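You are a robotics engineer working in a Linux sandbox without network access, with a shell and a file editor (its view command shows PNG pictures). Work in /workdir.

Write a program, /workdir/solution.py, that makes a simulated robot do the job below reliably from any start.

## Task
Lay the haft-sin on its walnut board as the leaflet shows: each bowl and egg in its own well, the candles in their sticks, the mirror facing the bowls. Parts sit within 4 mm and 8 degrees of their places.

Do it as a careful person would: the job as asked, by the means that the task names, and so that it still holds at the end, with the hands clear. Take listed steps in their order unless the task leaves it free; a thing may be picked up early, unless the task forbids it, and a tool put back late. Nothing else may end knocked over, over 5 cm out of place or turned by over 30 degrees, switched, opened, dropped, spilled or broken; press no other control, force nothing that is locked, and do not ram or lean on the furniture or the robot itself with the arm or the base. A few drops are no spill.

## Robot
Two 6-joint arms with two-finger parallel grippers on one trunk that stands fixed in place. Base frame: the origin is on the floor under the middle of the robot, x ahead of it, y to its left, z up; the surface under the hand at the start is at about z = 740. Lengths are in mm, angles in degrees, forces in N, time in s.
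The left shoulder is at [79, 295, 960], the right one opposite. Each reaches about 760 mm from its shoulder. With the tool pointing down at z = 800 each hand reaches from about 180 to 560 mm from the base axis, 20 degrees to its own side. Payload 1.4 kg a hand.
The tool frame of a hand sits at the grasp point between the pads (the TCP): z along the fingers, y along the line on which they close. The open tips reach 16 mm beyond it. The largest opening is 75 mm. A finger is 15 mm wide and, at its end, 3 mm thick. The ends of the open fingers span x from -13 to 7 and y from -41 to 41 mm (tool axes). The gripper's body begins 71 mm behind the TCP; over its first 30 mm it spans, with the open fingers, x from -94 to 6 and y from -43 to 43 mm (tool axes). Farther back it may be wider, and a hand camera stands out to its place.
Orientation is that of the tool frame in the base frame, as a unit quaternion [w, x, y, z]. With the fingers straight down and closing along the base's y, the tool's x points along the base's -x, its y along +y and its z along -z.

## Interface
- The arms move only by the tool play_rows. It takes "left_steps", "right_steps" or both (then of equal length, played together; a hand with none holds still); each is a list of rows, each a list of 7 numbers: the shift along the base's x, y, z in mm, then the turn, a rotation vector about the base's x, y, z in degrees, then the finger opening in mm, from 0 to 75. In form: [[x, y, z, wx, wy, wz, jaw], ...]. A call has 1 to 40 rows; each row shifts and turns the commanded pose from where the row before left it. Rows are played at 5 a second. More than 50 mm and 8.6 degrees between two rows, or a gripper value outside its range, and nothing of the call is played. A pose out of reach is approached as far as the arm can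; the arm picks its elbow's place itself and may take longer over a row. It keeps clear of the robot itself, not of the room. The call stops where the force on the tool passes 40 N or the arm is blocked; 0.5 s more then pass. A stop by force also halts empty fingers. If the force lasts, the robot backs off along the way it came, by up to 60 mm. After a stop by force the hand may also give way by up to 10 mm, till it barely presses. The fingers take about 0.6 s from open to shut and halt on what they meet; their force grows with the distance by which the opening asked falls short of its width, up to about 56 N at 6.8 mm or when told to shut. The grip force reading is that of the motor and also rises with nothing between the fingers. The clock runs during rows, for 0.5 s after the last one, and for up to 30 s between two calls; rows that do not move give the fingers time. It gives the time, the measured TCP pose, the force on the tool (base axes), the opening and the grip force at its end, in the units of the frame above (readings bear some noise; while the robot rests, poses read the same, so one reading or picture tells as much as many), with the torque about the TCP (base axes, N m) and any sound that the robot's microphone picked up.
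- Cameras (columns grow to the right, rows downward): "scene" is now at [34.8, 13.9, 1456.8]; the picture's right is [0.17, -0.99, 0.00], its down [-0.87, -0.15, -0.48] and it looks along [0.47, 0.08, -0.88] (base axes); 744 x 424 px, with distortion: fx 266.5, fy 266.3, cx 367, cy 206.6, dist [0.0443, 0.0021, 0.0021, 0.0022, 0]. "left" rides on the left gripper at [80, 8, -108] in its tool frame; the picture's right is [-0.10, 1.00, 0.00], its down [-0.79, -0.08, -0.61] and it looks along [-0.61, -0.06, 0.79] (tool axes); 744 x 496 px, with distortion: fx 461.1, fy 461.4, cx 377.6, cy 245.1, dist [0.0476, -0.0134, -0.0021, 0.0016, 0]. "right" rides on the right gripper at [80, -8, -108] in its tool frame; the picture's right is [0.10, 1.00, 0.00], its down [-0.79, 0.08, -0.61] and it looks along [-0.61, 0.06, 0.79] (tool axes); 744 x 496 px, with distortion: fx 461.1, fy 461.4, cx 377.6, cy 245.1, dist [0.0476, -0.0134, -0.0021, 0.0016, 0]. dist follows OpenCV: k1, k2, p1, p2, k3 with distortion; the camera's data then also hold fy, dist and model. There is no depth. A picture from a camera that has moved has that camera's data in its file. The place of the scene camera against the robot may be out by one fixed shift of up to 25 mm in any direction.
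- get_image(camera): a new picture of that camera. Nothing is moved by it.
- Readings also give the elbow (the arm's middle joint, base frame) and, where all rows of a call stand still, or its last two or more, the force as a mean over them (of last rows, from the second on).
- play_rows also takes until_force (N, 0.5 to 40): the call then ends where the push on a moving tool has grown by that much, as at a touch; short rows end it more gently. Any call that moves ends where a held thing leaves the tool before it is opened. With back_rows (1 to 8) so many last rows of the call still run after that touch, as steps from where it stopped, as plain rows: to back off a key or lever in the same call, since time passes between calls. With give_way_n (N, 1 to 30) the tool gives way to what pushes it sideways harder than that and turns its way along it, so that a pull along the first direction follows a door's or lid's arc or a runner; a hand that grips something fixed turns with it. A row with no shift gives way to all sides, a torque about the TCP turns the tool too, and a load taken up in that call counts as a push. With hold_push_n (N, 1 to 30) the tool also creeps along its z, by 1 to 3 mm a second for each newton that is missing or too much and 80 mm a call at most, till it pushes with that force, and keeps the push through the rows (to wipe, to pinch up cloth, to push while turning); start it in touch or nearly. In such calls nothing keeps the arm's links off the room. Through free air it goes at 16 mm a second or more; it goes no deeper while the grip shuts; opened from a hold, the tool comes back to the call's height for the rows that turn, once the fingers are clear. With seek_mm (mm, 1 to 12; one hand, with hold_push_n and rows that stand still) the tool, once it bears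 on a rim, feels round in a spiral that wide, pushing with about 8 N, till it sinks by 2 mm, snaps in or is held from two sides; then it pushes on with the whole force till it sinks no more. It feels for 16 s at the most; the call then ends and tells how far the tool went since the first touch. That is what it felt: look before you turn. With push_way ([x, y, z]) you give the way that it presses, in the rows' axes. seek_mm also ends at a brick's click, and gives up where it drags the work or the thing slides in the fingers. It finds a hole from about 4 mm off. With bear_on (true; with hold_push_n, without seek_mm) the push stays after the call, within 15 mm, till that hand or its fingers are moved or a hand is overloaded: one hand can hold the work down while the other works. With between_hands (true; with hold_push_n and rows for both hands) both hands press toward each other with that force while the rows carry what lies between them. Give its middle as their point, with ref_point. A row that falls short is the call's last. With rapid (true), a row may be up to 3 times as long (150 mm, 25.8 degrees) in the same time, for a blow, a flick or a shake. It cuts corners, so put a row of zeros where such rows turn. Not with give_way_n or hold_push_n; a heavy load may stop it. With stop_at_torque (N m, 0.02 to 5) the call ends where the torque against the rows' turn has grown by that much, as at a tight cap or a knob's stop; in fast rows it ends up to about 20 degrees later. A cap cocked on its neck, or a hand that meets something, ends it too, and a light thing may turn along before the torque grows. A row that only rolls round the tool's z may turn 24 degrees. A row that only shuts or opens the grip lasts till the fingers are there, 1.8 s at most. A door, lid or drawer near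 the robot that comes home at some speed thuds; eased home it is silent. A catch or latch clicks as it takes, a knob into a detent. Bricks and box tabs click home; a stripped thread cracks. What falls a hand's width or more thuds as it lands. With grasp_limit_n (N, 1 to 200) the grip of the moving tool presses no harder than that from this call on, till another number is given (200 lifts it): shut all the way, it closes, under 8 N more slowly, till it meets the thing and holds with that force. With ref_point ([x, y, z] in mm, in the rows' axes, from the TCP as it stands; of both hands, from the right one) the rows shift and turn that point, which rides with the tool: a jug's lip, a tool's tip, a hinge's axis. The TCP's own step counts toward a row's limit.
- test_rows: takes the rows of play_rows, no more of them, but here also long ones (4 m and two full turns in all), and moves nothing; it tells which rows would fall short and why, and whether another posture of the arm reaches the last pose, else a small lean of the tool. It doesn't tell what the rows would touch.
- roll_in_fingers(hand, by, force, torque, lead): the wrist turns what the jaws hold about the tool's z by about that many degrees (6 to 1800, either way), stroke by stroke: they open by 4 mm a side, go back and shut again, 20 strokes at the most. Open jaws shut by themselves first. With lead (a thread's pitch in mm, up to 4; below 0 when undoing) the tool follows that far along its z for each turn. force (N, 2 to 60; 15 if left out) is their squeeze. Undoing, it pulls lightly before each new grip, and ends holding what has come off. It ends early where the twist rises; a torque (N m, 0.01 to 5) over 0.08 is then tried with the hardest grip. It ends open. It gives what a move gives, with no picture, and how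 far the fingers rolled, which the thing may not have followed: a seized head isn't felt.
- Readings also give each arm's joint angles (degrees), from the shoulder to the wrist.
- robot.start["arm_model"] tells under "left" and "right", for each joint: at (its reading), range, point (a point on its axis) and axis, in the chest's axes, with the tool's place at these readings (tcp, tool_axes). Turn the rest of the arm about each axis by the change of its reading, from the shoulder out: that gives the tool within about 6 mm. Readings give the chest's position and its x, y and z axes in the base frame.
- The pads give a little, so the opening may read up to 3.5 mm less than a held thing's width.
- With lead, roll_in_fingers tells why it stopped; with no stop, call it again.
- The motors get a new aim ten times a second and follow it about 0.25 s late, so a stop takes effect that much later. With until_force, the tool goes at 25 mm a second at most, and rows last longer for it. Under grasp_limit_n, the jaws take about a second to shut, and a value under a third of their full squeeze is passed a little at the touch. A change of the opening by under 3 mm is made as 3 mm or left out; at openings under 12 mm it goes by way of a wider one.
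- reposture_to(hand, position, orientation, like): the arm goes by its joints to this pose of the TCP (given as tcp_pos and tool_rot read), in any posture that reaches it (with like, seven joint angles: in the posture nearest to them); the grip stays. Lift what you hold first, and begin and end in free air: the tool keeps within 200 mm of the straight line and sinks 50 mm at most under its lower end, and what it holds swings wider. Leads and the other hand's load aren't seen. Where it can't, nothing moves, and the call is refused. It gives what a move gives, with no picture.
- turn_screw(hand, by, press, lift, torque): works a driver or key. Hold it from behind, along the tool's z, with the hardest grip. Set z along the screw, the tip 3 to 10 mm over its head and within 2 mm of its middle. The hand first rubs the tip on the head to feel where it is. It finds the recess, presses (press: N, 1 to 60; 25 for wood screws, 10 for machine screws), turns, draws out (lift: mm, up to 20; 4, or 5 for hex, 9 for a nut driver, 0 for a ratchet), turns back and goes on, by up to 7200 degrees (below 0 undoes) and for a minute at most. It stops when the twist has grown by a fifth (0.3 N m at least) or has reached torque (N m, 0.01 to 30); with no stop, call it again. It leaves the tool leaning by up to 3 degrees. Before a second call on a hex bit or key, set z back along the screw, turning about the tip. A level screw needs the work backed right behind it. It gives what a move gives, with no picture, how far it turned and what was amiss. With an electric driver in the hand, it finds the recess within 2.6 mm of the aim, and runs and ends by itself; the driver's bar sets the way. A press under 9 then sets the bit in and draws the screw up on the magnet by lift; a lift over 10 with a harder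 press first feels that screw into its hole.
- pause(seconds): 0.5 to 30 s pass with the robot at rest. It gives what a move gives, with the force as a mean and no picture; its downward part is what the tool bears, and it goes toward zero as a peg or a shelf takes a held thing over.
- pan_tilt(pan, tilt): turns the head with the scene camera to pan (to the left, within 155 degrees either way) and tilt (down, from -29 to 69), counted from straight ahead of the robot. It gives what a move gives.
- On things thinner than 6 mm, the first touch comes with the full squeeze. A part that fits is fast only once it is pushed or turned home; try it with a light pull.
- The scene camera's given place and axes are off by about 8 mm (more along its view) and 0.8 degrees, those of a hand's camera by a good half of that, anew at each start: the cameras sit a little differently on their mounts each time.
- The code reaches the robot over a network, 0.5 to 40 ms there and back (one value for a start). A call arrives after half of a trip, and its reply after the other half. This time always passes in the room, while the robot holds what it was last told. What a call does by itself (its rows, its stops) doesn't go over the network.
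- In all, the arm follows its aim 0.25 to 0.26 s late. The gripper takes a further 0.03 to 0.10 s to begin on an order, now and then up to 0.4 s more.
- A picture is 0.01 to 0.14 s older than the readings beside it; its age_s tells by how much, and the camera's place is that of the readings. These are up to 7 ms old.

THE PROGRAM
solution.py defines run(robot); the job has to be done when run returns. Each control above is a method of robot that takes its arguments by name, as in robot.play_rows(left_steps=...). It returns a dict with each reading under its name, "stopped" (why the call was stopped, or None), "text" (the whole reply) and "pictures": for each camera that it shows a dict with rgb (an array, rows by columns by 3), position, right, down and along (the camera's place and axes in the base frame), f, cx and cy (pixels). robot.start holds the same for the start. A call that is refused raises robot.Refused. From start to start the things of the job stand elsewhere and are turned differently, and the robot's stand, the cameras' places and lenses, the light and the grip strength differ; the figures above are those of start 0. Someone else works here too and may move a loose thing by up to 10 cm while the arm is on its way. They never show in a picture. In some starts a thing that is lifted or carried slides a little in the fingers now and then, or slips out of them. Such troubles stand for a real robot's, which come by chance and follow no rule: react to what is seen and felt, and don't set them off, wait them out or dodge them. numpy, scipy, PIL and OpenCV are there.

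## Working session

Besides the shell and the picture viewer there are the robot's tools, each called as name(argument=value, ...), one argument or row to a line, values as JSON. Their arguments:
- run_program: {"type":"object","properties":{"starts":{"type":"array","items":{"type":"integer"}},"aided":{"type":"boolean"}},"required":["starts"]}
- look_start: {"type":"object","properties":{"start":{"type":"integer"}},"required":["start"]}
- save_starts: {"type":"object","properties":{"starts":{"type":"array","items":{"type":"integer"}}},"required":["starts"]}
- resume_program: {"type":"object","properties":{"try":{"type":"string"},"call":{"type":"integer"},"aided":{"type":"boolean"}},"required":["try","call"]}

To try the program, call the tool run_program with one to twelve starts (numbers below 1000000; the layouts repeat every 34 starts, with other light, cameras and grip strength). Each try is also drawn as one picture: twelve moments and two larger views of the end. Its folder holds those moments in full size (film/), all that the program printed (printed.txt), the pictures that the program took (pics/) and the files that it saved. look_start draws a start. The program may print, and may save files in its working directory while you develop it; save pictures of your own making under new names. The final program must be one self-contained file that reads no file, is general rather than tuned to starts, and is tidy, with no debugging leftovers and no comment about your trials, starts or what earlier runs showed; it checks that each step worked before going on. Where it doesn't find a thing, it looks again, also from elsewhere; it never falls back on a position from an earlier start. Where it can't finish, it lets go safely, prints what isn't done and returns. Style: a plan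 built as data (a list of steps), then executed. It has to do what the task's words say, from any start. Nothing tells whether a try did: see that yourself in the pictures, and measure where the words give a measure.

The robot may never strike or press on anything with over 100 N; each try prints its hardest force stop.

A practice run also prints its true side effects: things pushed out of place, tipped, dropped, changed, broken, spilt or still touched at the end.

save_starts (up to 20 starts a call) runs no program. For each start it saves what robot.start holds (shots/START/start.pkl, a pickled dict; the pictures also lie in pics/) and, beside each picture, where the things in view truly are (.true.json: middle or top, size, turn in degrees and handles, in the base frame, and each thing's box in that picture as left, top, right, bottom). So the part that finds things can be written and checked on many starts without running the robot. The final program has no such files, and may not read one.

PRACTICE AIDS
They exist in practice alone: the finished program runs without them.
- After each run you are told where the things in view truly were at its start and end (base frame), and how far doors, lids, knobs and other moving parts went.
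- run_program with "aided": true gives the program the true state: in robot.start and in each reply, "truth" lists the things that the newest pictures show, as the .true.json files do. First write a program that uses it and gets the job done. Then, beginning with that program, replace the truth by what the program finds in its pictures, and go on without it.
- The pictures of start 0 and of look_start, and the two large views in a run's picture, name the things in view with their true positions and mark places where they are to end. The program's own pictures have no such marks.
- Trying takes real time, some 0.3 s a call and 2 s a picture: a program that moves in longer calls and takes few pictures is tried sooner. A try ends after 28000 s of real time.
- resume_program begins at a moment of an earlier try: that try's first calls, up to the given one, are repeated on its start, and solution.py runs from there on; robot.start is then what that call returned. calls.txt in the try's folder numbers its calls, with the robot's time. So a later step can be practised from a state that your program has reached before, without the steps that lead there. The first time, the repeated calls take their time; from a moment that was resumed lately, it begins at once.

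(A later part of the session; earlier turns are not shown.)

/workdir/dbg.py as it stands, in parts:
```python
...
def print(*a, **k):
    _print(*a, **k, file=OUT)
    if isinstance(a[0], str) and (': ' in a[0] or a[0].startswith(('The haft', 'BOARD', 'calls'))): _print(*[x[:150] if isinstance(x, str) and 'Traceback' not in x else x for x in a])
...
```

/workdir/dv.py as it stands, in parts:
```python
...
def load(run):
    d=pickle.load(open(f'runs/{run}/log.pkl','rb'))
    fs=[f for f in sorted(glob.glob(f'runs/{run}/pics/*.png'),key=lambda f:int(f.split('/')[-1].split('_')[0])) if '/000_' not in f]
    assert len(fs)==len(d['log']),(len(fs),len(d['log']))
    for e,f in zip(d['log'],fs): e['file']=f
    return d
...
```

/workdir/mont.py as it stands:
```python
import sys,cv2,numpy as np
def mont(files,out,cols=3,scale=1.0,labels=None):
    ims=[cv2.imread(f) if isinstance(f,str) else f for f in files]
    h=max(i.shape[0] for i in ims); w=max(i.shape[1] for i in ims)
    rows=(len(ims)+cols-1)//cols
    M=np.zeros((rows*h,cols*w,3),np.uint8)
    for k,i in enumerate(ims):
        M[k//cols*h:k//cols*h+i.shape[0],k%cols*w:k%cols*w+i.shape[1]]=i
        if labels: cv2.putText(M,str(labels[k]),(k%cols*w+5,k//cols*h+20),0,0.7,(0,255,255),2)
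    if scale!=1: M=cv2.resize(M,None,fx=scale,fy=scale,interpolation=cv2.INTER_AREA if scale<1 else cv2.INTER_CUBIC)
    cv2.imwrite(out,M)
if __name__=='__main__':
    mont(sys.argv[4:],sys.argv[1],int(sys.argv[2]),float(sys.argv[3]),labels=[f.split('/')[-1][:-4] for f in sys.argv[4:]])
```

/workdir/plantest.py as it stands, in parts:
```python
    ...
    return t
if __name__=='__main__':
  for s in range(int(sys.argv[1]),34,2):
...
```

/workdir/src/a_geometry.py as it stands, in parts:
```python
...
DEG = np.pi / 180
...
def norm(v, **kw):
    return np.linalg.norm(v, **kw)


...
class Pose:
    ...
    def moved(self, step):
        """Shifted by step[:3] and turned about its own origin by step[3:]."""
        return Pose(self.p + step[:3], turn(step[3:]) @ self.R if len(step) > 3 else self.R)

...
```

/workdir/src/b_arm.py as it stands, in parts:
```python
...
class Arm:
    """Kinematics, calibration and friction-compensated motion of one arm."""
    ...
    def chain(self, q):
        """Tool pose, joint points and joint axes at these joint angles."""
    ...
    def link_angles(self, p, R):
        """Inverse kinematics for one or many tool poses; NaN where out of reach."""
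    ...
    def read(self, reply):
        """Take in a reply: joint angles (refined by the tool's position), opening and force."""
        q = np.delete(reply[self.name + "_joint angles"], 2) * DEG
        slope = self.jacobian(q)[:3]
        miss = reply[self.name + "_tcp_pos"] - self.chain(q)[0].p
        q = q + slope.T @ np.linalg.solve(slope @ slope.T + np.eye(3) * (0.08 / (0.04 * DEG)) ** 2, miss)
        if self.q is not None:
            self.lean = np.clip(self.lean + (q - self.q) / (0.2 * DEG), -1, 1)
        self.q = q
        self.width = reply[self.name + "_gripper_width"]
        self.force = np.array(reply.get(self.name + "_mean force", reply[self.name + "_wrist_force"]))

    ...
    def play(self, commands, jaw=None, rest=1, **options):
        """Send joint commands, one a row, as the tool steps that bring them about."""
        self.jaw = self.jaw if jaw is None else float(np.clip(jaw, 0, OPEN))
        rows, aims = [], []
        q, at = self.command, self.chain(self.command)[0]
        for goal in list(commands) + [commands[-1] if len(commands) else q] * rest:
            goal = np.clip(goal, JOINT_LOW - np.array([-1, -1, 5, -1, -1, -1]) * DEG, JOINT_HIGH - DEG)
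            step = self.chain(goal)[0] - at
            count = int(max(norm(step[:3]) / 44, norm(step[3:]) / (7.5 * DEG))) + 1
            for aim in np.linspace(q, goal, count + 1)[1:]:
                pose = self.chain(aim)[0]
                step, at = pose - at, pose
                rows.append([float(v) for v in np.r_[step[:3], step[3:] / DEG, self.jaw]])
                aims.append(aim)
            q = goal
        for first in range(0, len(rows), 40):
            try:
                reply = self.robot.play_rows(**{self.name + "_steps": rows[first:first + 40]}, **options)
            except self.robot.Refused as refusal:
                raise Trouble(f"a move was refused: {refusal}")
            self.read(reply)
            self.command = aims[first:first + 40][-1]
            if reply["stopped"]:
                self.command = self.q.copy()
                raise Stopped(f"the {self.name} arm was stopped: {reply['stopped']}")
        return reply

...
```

```bash
cd /workdir && export OMP_NUM_THREADS=1 && cat > t.py <<'E'
from dv import *
d=load('018_start104');P=d['play']
for i,p in enumerate(P):
    if p[3].get('stopped'):
        h='left' if 'left_steps' in p[2] else 'right'
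        for q in P[i-3:i+2]:
            rows=np.array(q[2][h+'_steps']);print(q[0],len(rows),'z',np.round(np.cumsum(rows[:,2]))[:14],'len',np.round(norm(rows[:,:3],axis=1))[:14],q[3][h+'_tcp_pos'],q[3][h+'_gripper_width'],q[3][h+'_finger_force'],q[3]['time_s'],(q[3]['stopped'] or '')[:20])
        print(p[3]['text'][-400:]);print()
for e in d['log'][-8:]:
    for t in e['truth']:
        if any(k in t['name'] for k in('apple','yellow','coin')): print(t)
    
E
python3 t.py | cut -c1-330 | awk '!s[$0]++'
```

```text
437 3 z [ 7. 15. 15.] len [9. 9. 0.] [498.3, 324.7, 773.2] 74.9 0.1 607.1 
438 3 z [0. 0. 0.] len [0. 0. 0.] [498.2, 324.6, 773.3] 52.8 33.1 609.1 
440 5 z [23. 33. 42. 48. 48.] len [24. 10. 10.  5.  0.] [495.3, 323.2, 800.4] 52.8 33.0 610.7 
441 13 z [  4.  15.  22.  -1.  -1.  -1.  -1.  -0.  -0. -24. -32. -32. -32.] len [ 5. 11. 18. 36. 19. 19. 29. 18. 18. 28.  8.  0.  0.] [508.5, 276.5, 828.1] 10.8 0.0 612.9 stopped in row 5 (le
442 3 z [2. 4. 4.] len [2. 2. 0.] [508.6, 277.5, 828.5] 0.0 14.8 614.1 
: 0.0
right_joint angles: [-50.0, -1.4, 0.0, 101.5, 68.4, 89.1, -3.8]
right_elbow: [68.9, -310.2, 1224.0]
left joints allow a turn about the tool's z of: [150.0, -90.0]
chest position: [-0.0, -0.1, 960.1]
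chest axes: [[1.0, 0.0, 0.0], [0.0, 1.0, 0.0], [0.0, 0.0, 1.0]]
head pan, tilt: [10.0, 60.1]
stopped in row 5 (left hand): the held thing left the tool; the commanded pose is now the measured one

725 3 z [ 7. 13. 13.] len [8. 8. 0.] [515.4, -146.4, 782.1] 58.8 0.0 1041.9 
726 3 z [0. 0. 0.] len [0. 0. 0.] [515.2, -146.0, 782.3] 36.7 31.2 1043.8 
728 5 z [26. 36. 45. 50. 50.] len [27.  9. 10.  5.  0.] [514.9, -147.5, 812.0] 36.7 31.6 1045.5 
729 13 z [  6.  17.  -6.  -6.  -6.  -6.  -5.  -5.  -7.  -9. -30. -33. -33.] len [ 8. 11. 25. 13. 13. 13. 14. 14. 12. 12. 21.  3.  0.] [519.8, -59.6, 836.3] 1.0 0.1 1049.0 stopped in row 10 (r
730 8 z [33. 43. 51. 60. 70. 78. 79. 79.] len [34. 10.  9.  9. 10.  8.  0.  0.] [521.1, -61.9, 890.5] 1.0 0.1 1051.2 
.1
right_joint angles: [23.5, 41.1, 0.0, 86.3, 20.3, 71.1, -24.2]
right_elbow: [236.9, -222.8, 1158.8]
right joints allow a turn about the tool's z of: [140.0, -90.0]
stopped in row 10 (right hand): the held thing left the tool; the commanded pose is now the measured one
883 3 z [ 9. 18. 18.] len [9. 9. 0.] [591.1, 358.5, 775.0] 73.9 0.0 1281.8 
884 3 z [0. 0. 0.] len [0. 0. 0.] [591.1, 358.5, 775.2] 53.0 33.6 1283.8 
886 5 z [26. 36. 45. 51. 51.] len [27. 10. 10.  5.  0.] [586.8, 359.6, 794.7] 53.0 33.7 1285.4 
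887 27 z [ -4.   7.  24.  51.  94. 104. 122. 139. 140. 140. 141. 141. 141. 140.] len [ 6. 11. 17. 27. 43. 11. 27. 27. 24. 24. 24. 24. 36. 43.] [559.2, 223.0, 951.1] 0.7 0.1 1289.9 stopped in row 13 (l
888 9 z [-1.  8. 14. 21. 27. 34. 42. 45. 45.] len [7. 8. 6. 8. 5. 7. 9. 3. 0.] [549.8, 226.3, 1005.8] 0.7 0.1 1292.2 
oint angles: [-50.0, 0.1, 0.0, 100.5, 69.4, 88.8, -3.5]
right_elbow: [72.9, -315.9, 1223.9]
left joints allow a turn about the tool's z of: [120.0, -120.0]
heard: thud
stopped in row 13 (left hand): the held thing left the tool; the commanded pose is now the measured one
{'name': 'coin bowl', 'centre': [603.0, 486.0, 766.0], 'size': [54.0, 54.0, 45.0], 'yaw': -64.0, 'tilt': 158, 'foot_top_z': [732.0, 801.0]}
{'name': 'apple bowl', 'centre': [455.0, 318.0, 770.0], 'size': [54.0, 54.0, 70.0], 'yaw': -62.0, 'tilt': 90, 'foot_top_z': [733.0, 808.0]}
{'name': 'yellow painted egg ornament', 'centre': [484.0, -89.0, 758.0], 'size': [39.0, 39.0, 63.0], 'yaw': -85.0, 'tilt': 81, 'foot_top_z': [726.0, 790.0]}
```

```bash
cd /workdir && sed -n '/^stock/,$p' runs/018_start110/log.txt | grep -v "^candidate\|^  lower\|^  press\|^  slide" | cut -c1-140 | head -120
```

```text
stock sumac:0.86 foot:0.83 apple:0.82 garlic:0.82 candle:0.81 coins:0.81 mirror:0.81 samanu:0.79 stick:0.79 candle:0.78 stick:0.78 pink egg:
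== left stick stick right 25 left stick 0
#21 c46 pick stick
refit stick [ 0.7  0.4 -0.2] [ 0. -0.  0.] 0.57
grasp stick [-8.7  1.6 -0.6] [0.3 2.7 0.8] 1.31 26.1
#22 c52 pick stick
gripped stick [-2.5 -0.2  0.9] [ 0.1 -1.2 -0. ] 0.79
#23 c55 aim stick [-0.7 -0.8 -0.8] [-0.2  0.1 -0. ] 128.0
hold stick [ 1.1  0.2 -0.8] [-0.2  0.   0.1] 0.7
aim left stick [-19.2 -14.2  -3.7] [-4.7  3.6  0.4] 22.73
#24 c66 aim stick [ 0.1 -0.7 -1.1] [-0.1 -0.1  0.1] 81.0
hold stick [-0.2  0.3  0.1] [-0.1 -0.1  0. ] 0.71
aim left stick [-0.5 -1.6 -4.3] [-3.7  3.2  0.6] 2.74
#25 c77 aim stick
hold stick [-2.5 -0.3  0.2] [ 0.3 -0.2 -0.2] 0.28
hold+ stick [-17.4   0.2   5.8] [  0.  -13.8  -0. ] 0.66
aim left stick [11.2 13.  -3.8] [ 4.  -3.6  0.9] 18.91
#26 c88 aim stick [-2.1 -2.1 -0.9] [ 0. -0.  0.] 154.0
hold stick [-9.1  0.6 -1.2] [-0.1 -4.8 -0.1] 0.35
hold+ stick [-26.6  -0.3 -11.1] [  0.2 -29.4  -0. ] 0.78
aim left stick [-0.2 -0.5 -3.2] [ 19.8 -18.6  -0.2] 14.45
left stick: a pose is out of reach; trying again
STOPPED 91 stopped in row 5 (right hand): the force on the tool passed its limit at 40 N (the readings are from after the stop); the command
Putting back the stick: the right arm was stopped: stopped in row 5 (right hand): the force on the tool passed its limit at 40 N (the readin
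STOPPED 92 stopped in row 6 (right hand): the arm was blocked (hand on something outside); the commanded pose is now the measured one
left stick: the right arm was stopped: stopped in row 6 (right hand): the arm was blocked (hand on something outside); the commanded pose is
== right stick stick right 15 right stick 0
#27 c94 pick stick [-0.5 -0.2 -0.4] [-0.1  0.1  0. ] 209.0
refit stick [-15.4  -5.2  -0.1] [-0. -0. -0.] 0.21
right stick: the stick isn't where it was; trying again
#28 c97 look_at  [ 0.3  0.5 -0.4] [0.2 0.1 0.1] 295.0
#29 c99 look_at  [-0.3  0.   0.8] [ 0.1 -0.1  0. ] 281.0
#30 c101 look_at  [ 0.4  0.5 -0.5] [ 0.  -0.   0.1] 317.0
#31 c103 look_at  [ 0.2  0.1 -0.7] [-0.   0.1  0. ] 347.0
#32 c105 look_at  [0.3 0.  0.9] [ 0.1 -0.3  0. ] 265.0
#33 c107 look_at  [ 0.   0.1 -0.1] [ 0.1 -0.2  0. ] 610.0
#34 c109 look_at  [ 0.6 -1.   0.4] [ 0.1 -0.1 -0.2] 433.0
#35 c111 look_at  [-1.1  0.4 -0.9] [ 0.  -0.1  0.3] 581.0
#36 c113 look_at  [ 0.  -0.1 -0.7] [-0.   0.2  0.1] 590.0
#37 c115 look_at  [-0.   0.7  0.2] [-0.   0.1 -0. ] 574.0
#38 c117 look_at  [-0.  -0.3  0.5] [-0.  0. -0.] 438.0
#39 c119 look_at  [ 0.3  0.7 -0.5] [-0.1 -0.  -0. ] 321.0
#40 c121 look_at  [-0.7 -0.2 -0. ] [ 0.   0.1 -0.1] 154.0
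#41 c123 look_at  [-0.3  0.4  0.1] [ 0.1  0.  -0.1] 121.0
#42 c125 look_at  [-0.2  0.2 -0.2] [0.  0.1 0.1] 131.0
#43 c128 look_at  [ 0.1  0.2 -0.4] [-0.1  0.1  0. ] 593.0
#44 c130 look_at  [1.  0.6 0.4] [ 0.  -0.2  0.2] 424.0
#45 c132 look_at  [-0.1 -0.  -0.4] [-0.1 -0.1 -0.1] 529.0
#46 c134 look_at  [-0.  -0.  -0.1] [ 0.  -0.1  0. ] 556.0
#47 c136 look_at  [-0.  -0.1  0.1] [-0.1  0.1  0. ] 558.0
#48 c138 look_at  [-0.7 -0.3  0.5] [-0.1 -0.  -0.1] 441.0
#49 c140 look_at  [-0.1  0.3 -0.4] [ 0.  0. -0.] 284.0
#50 c142 look_at  [0.1 0.3 0.4] [-0.1 -0.   0. ] 109.0
#51 c144 look_at  [ 0.  -0.1  0.1] [-0.1 -0.   0. ] 100.0
#52 c146 look_at  [ 0.1 -0.   0.1] [-0.1  0.1  0.1] 100.0
#53 c148 look_at  [-0.3  0.6  0.1] [0.1 0.1 0. ] 590.0
#54 c150 look_at  [-0.3  0.2  0.1] [0.1 0.3 0. ] 311.0
#55 c152 look_at  [-0.4  0.3 -0.1] [-0.  -0.1 -0.1] 238.0
#56 c154 look_at  [-0.3 -0.8  0.5] [-0.   0.1 -0. ] 279.0
#57 c156 look_at  [ 0.  -0.1  0. ] [-0.1 -0.  -0. ] 21.0
#58 c159 look_at  [-0.3 -0.1 -0.6] [-0.1  0.2 -0.1] 632.0
#59 c161 look_at  [-0.3  0.3 -0.3] [-0.   0.4 -0.1] 385.0
#60 c163 look_at  [-0.3 -0.2 -0.5] [ 0.1  0.2 -0.1] 283.0
#61 c165 look_at  [-0.2  0.8  0.5] [0.1 0.1 0. ] 294.0
#62 c167 look_at 
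#63 c169 look_at  [-0.3  0.3 -0.2] [ 0.   0.3 -0.1] 354.0
#64 c171 look_at  [-0.2 -0.1  0.1] [ 0.  -0.  -0.1] 170.0
#65 c173 look_at  [-0.2  0.3 -0.1] [ 0.   0.1 -0.1] 131.0
#66 c175 look_at  [-0.3 -0.1 -0.4] [-0.1  0.1  0.1] 140.0
#67 c178 look_at  [ 0.1 -0.2 -0. ] [-0.1 -0.1 -0. ] 275.0
#68 c180 look_at  [0.  0.2 0.2] [-0. -0.  0.] 113.0
#69 c182 look_at  [ 0.2 -0.3  0.1] [ 0. -0.  0.] 104.0
#70 c184 look_at  [-0.1  0.1 -0. ] [-0.   0.1 -0. ] 97.0
stock sumac:0.86 foot:0.83 apple:0.82 garlic:0.82 candle:0.81 coins:0.81 mirror:0.81 samanu:0.79 candle:0.78 stick:0.78 pink egg:0.78 yellow
== right stick stick right 15 right stick 0
#71 c187 pick stick [-0.3 -0.3  0.1] [ 0.  -0.1 -0. ] 278.0
refit stick [ 0.4  0.2 -0.3] [ 0. -0.  0.] 0.73
right stick: the hand doesn't get to the stick; trying again
#72 c201 look_at  [-0.1 -0.1 -0.2] [-0.1  0.  -0.2] 366.0
#73 c203 look_at  [ 0.  -0.   0.3] [ 0.1 -0.  -0.2] 258.0
FOUND stick [ 0.2 -0.5  0.3] 0.81
== right stick stick right 15 right stick 0
#74 c205 pick stick [ 0.  -0.1  0. ] [ 0.  -0.1  0.1] 254.0
refit stick [-0.1  0.3 -0.2] [ 0. -0.  0.] 0.72
grasp stick [ 5.  -3.3  3.8] [-1.5  6.5  6. ] 2.25 26.1
#75 c218 pick stick [-0.4  0.3  0.4] [-0.  -0.1 -0. ] 163.0
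gripped stick [-0.2 -3.1 -0.1] [-0.1 -0.9  0. ] 0.69
#76 c221 aim stick [-0.4 -0.7  1.1] [0.  0.  0.1] 207.0
hold stick [0.  0.  0.1] [ 0.  -0.1 -0. ] 0.74
aim right stick [ -5.  -13.   11.5] [-3.3  3.9  5.4] 19.45
#77 c232 aim stick [-0.5 -0.  -0.1] [0.1 0.  0.1] 188.0
hold stick [ 0.5  0.1 -0.2] [-0.1  0.6  0. ] 0.74
aim right stick [ 1.5 -1.5 -2.6] [-3.1  6.5  2.1] 4.64
#78 c243 aim stick [-0.5 -0.  -0.7] [ 0.1  0.1 -0.1] 184.0
hold stick [-0.   0.1  0.1] [-0.1 -0.1  0. ] 0.75
aim right stick [-1.  -0.8 -1.8] [-1.9  4.5  0.3] 2.51
#79 c254 aim stick [-0.1 -0.4 -0.6] [-0.1  0.   0.1] 192.0
hold stick [-0.1  0.1  0.1] [-0. -0.  0.] 0.73
aim right stick [ 1.1 -0.9  0.2] [-1.1  2.1  0.4] 1.88
#80 c265 aim stick [1.2 0.5 0.1] [ 0.3 -0.5 -0. ] 193.0
hold stick [-2.9  0.2  0.7] [-0.1 -2.1  0. ] 0.6
hold+ stick [-5.7  0.3  1.6] [-0.1 -4.3  0. ] 0.78
aim right stick [-4.5 -1.  -7.2] [-0.4  2.7  0.1] 2.64
#81 c277 standoff  [-0.1 -0.4  2.1] [ 0.2 -0.2 -0.1] 172.0
hold stick [-1.5  0.6  0.8] [-0.4 -0.8  0. ] 0.71
pressed right stick [-0.6  0.   4.4] [0. 0. 0.] 8.33
#82 c278 standoff  [-0.1 -0.3  2.1] [ 0.1 -0.2 -0.1] 169.0
hold stick [ 0.9  0.1 -0.5] [-0.1  0.5  0. ] 0.76
pressed right stick [-1.4 -0.3  4.9] [0. 0. 0.] 8.85
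#83 c279 standoff  [-0.  -0.4  2.1] [ 0.1 -0.1 -0. ] 171.0
hold stick [-0.4  0.   0.2] [ 0.  -0.2 -0. ] 0.71
pressed right stick [-1.1 -0.1  4.6] [0. 0. 0.] 8.7
#84 c281 aim stick [ 0.3  0.2 -0.6] [ 0.2 -0.2  0. ] 212.0
hold stick [-0.1 -0.6 -0. ] [ 0.5 -0.1 -0. ] 0.67
hold+ stick [ 1.3 -0.7 -0.4] [ 0.6  1.  -0. ] 0.69
aim right stick [ 3.  -2.5 14.8] [-4.2  9.7  4.3] 10.71
#85 c284 aim stick [-0.3 -0.6 -1.2] [ 0.1 -0.2 -0.2] 288.0
hold stick [0.1 0.  0.1] [-0.  0.  0.] 0.64
hold+ stick [ 4.  -0.4 -2.3] [ 0.2  1.9 -0. ] 0.75
aim right stick [20.9 -5.7 52.9] [-5.5  9.1 11. ] 25.95
```

View /workdir/runs/018_start110/film.png

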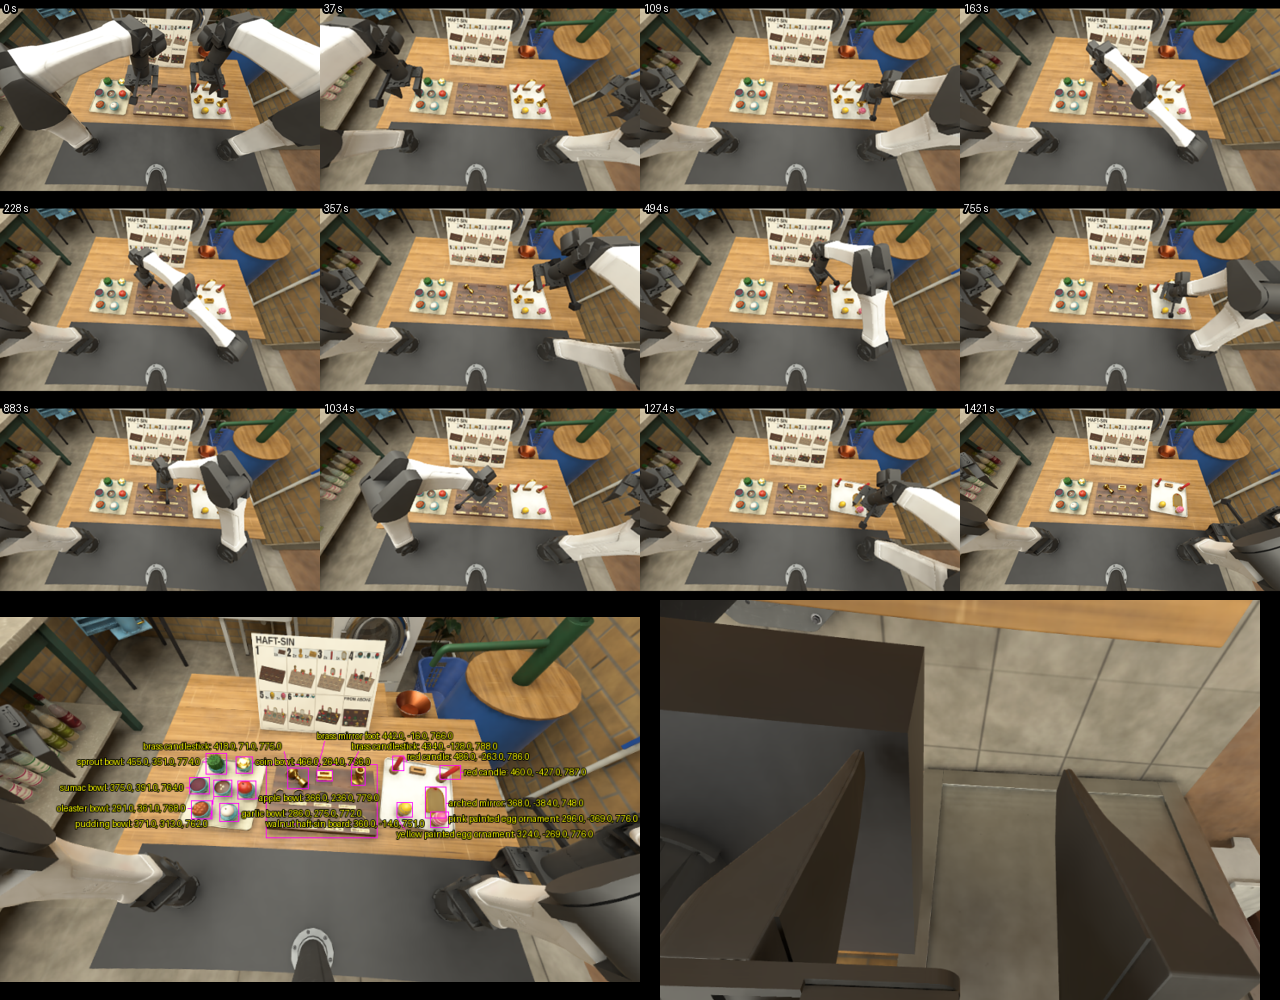

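```bash
cd /workdir && export OMP_NUM_THREADS=1 && cat > cm.py <<'E'
from dv import *
import re
def replay(run):
    d=load(run)
    class Rb: start=d['start']
    A={h:Arm(Rb,h) for h in('left','right')};out=[]
    at={h:A[h].chain(A[h].q)[0] for h in A}
    for c,n,k,r in d['play']:
        if n!='play_rows': continue
        h='left' if 'left_steps' in k else 'right';a=A[h];qs=[]
        for row in k[h+'_steps']:
            at[h]=at[h].moved(np.r_[row[:3],np.array(row[3:6])*DEG]);qs.append(a.link_angles(at[h].p,at[h].R))
        a.read(r)
        if r['stopped']: at[h]=a.chain(a.q)[0]
        out.append((c,h,np.array(qs),a.q.copy(),r))
    return out
if __name__=='__main__':
    np.set_printoptions(precision=1)
    for c,h,qs,q,r in replay(sys.argv[1]):
        if int(sys.argv[3])<=c<=int(sys.argv[4]) and h[0]==sys.argv[2]:
            extra=[l for l in r['text'].split('\n') if not re.match(r'(left|right)[_ ]|time_s|chest|head',l)]
            print(c,len(qs),q/DEG,(qs[-1]-q)/DEG,r[h+'_wrist_force'],*extra)
E
python3 cm.py 018_start110 r 0 68 | cut -c1-260
```

```text
2 18 [-49.4  -2.1 102.1  68.7  89.8  -4.3] [-0.5 -1.2  0.7 -1.2  0.5 -0.8] [2.2, -1.5, 2.1]
25 26 [49.2 13.7 82.9 76.4 90.2  1.5] [ 0.6  1.4 -1.2  1.4  0.7  0.6] [-2.4, -3.7, -2.4]
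27 13 [ 41.4  10.2 108.4  35.   80.6 -25.4] [-0.6  1.2  0.8 -1.3 -1.  -0.8] [-0.1, 0.9, 1.4]
29 12 [ 42.   11.8 105.4  59.   91.2  23.9] [ 0.4  1.1 -1.   1.5  0.8  1. ] [-1.8, -1.7, -0.6]
31 10 [ 55.8 -14.4 135.5  29.7 100.7  17.2] [ 0.5  0.9  1.  -1.7  0.9 -0.8] [0.6, -1.1, 2.4]
33 16 [ 25.7  13.3 100.6  53.4  78.9 -54.1] [-0.4  1.4 -1.5  1.5 -0.8 -0.9] [-4.2, -1.1, -1.0]
35 16 [ 49.5  17.  114.8  24.4  91.9   1. ] [ 0.5  1.3  1.2 -1.9  0.7  0.9] [-0.2, -0.8, 1.9]
37 24 [ -5.3 -16.  112.   81.1  91.1  -3.1] [-0.3 -1.1  1.   1.1 -0.5 -0.6] [2.5, 0.5, 1.3]
39 10 [  9.1  -9.4 117.3  54.7  96.2  18.5] [ 0.7  1.2  0.8 -1.5  1.1  1.1] [0.6, -0.7, 2.0]
41 9 [-22.1  -6.2 114.6  55.4  84.2 -30.6] [-0.5  0.9 -1.   1.2 -0.9 -1. ] [-1.2, 2.1, -2.7]
43 11 [ -4.2 -41.  134.7  63.8  96.8  12.9] [ 1.6 -2.2  2.5 -1.6  1.8  4.2] [1.8, -2.1, 1.7]
45 12 [-19.6 -10.9 140.1  25.8  90.8  -7.1] [-0.3  0.2  3.  -5.8 -1.8  1. ] [-0.1, 1.3, 1.1]
47 9 [-18.7   4.  142.8   8.3  90.4  -6.3] [ 0.7  1.1  2.7 -6.8 -1.6  2.6] [-1.4, -0.6, 2.1]
48 8 [-18.5   5.5 143.2   3.4  89.4  -5.4] [ 0.5  1.3  2.8 -6.7 -1.3  2.7] [-0.1, 0.0, 1.7]
49 5 [-18.9   5.8 143.8   2.3  90.4  -5.3] [-0.1  1.4  2.5 -6.2  0.4  2.7] [0.0, 0.3, 2.7]
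50 3 [-18.8   5.6 143.3   5.2  90.4  -5.5] [ 0.1 -0.1  0.8 -3.4 -0.2  0.8] [-1.2, 1.0, -0.7]
51 3 [-18.8   5.6 143.3   5.5  90.4  -5.9] [ 0.1 -0.1  0.9 -3.7 -0.2  1.2] [-1.0, 1.3, 0.6]
53 5 [-18.4   1.  138.1  18.9  90.2  -5.8] [ 0.4 -2.3  0.7 -3.6 -1.2  1.8] [-0.2, -1.0, -4.5]
54 29 [49.1 55.4 56.4 48.  92.2 -1.2] [-0.4 -1.6  5.1 -7.8 -0.1  1.6] [2.8, 2.5, 2.3]
56 9 [48.7 56.4 52.3 43.8 92.2 -1. ] [-0.9 -0.3  3.  -7.5 -1.2  1.6] [-1.6, -2.3, -1.3]
57 14 [48.5 57.3 52.3 50.5 91.9 -0.9] [-1.3 -0.2  3.9 -4.  -1.2  1.7] [-0.9, -1.0, -1.0]
58 7 [48.1 58.1 48.4 50.2 92.1 -1.5] [-1.3 -0.5  3.3 -7.  -1.5  0.1] [-3.3, -4.7, -2.0]
59 4 [48.1 58.8 48.4 49.3 91.8 -1.3] [-1.3 -0.   4.  -7.2 -1.7  1.8] [-1.7, -1.2, 0.2]
60 2 [47.9 59.2 48.4 49.2 91.3 -1.3] [-1.2 -0.2  4.6 -7.1 -1.5  1.5] [0.1, -0.4, -0.1]
61 11 [48.4 59.5 48.5 52.9 91.2 -2.2] [-0.1 -2.6  4.9 -3.1 -1.6 -0. ] [2.7, 1.5, -0.6]
62 8 [48.2 59.  44.  53.6 91.7 -2.1] [-0.6 -2.3  4.1 -6.6 -0.   1.7] [-3.0, -4.5, -2.7]
63 6 [48.1 60.9 45.3 52.5 91.4 -1.5] [-0.7 -0.4  4.2 -7.  -1.1  1.8] [-3.3, -3.0, -1.0]
64 4 [48.1 61.3 45.1 52.5 91.5 -2.1] [-0.7 -2.7  4.5 -7.5 -1.4  0.1] [-1.1, -2.1, -2.3]
65 4 [48.2 61.3 45.1 52.3 91.5 -2. ] [-0.7 -3.1  4.6 -7.7 -1.6  1.8] [0.8, -0.2, -1.3]
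67 4 [48.6 61.2 44.3 52.4 91.5 -1.6] [-0.2 -3.5  4.4 -6.  -1.3  1.9] [-1.5, -1.7, -2.7]
68 10 [48.3 61.2 44.2 57.9 91.9 -1.1] [-0.8 -3.7  4.8 -5.2  0.1  1.6] [-1.2, -1.4, -2.5]
```

```bash
cd /workdir; ls; wc -l src/*.py dbg.py; cat build.sh; ls runs 2>/dev/null | tail -20
```

```text
__pycache__
am.py
am2.py
ba.py
base.txt
bt.py
build.sh
cal.pkl
cal2.pkl
cm.py
core.py
dbg.py
dev.py
dt.py
dv.py
exp1.py
exp2.py
exp_common.py
fr.py
kin.py
mont.py
pics
plantest.py
runs
shots
so.py
solution.py
src
src_bak1
start0
survey.py
sv.py
t.py
trk.pkl
v
  107 src/a_geometry.py
  281 src/b_arm.py
  278 src/c_view.py
  142 src/d_shapes.py
  101 src/e_fit.py
  114 src/f_table.py
   91 src/g_find.py
  177 src/h_plan.py
  437 src/i_job.py
   55 dbg.py
 1783 total
#!/bin/bash
# usage: build.sh file...   (concatenates the sources into solution.py)
cd /workdir; cat "$@" > solution.py; python3 -m py_compile solution.py && wc -l solution.py
017_start35
017_start36
017_start37
017_start38
017_start40
017_start41
017_start42
017_start43
017_start44
017_start45
017_start46
017_start47
018_start102
018_start104
018_start107
018_start108
018_start110
018_start115
018_start120
018_start126
```

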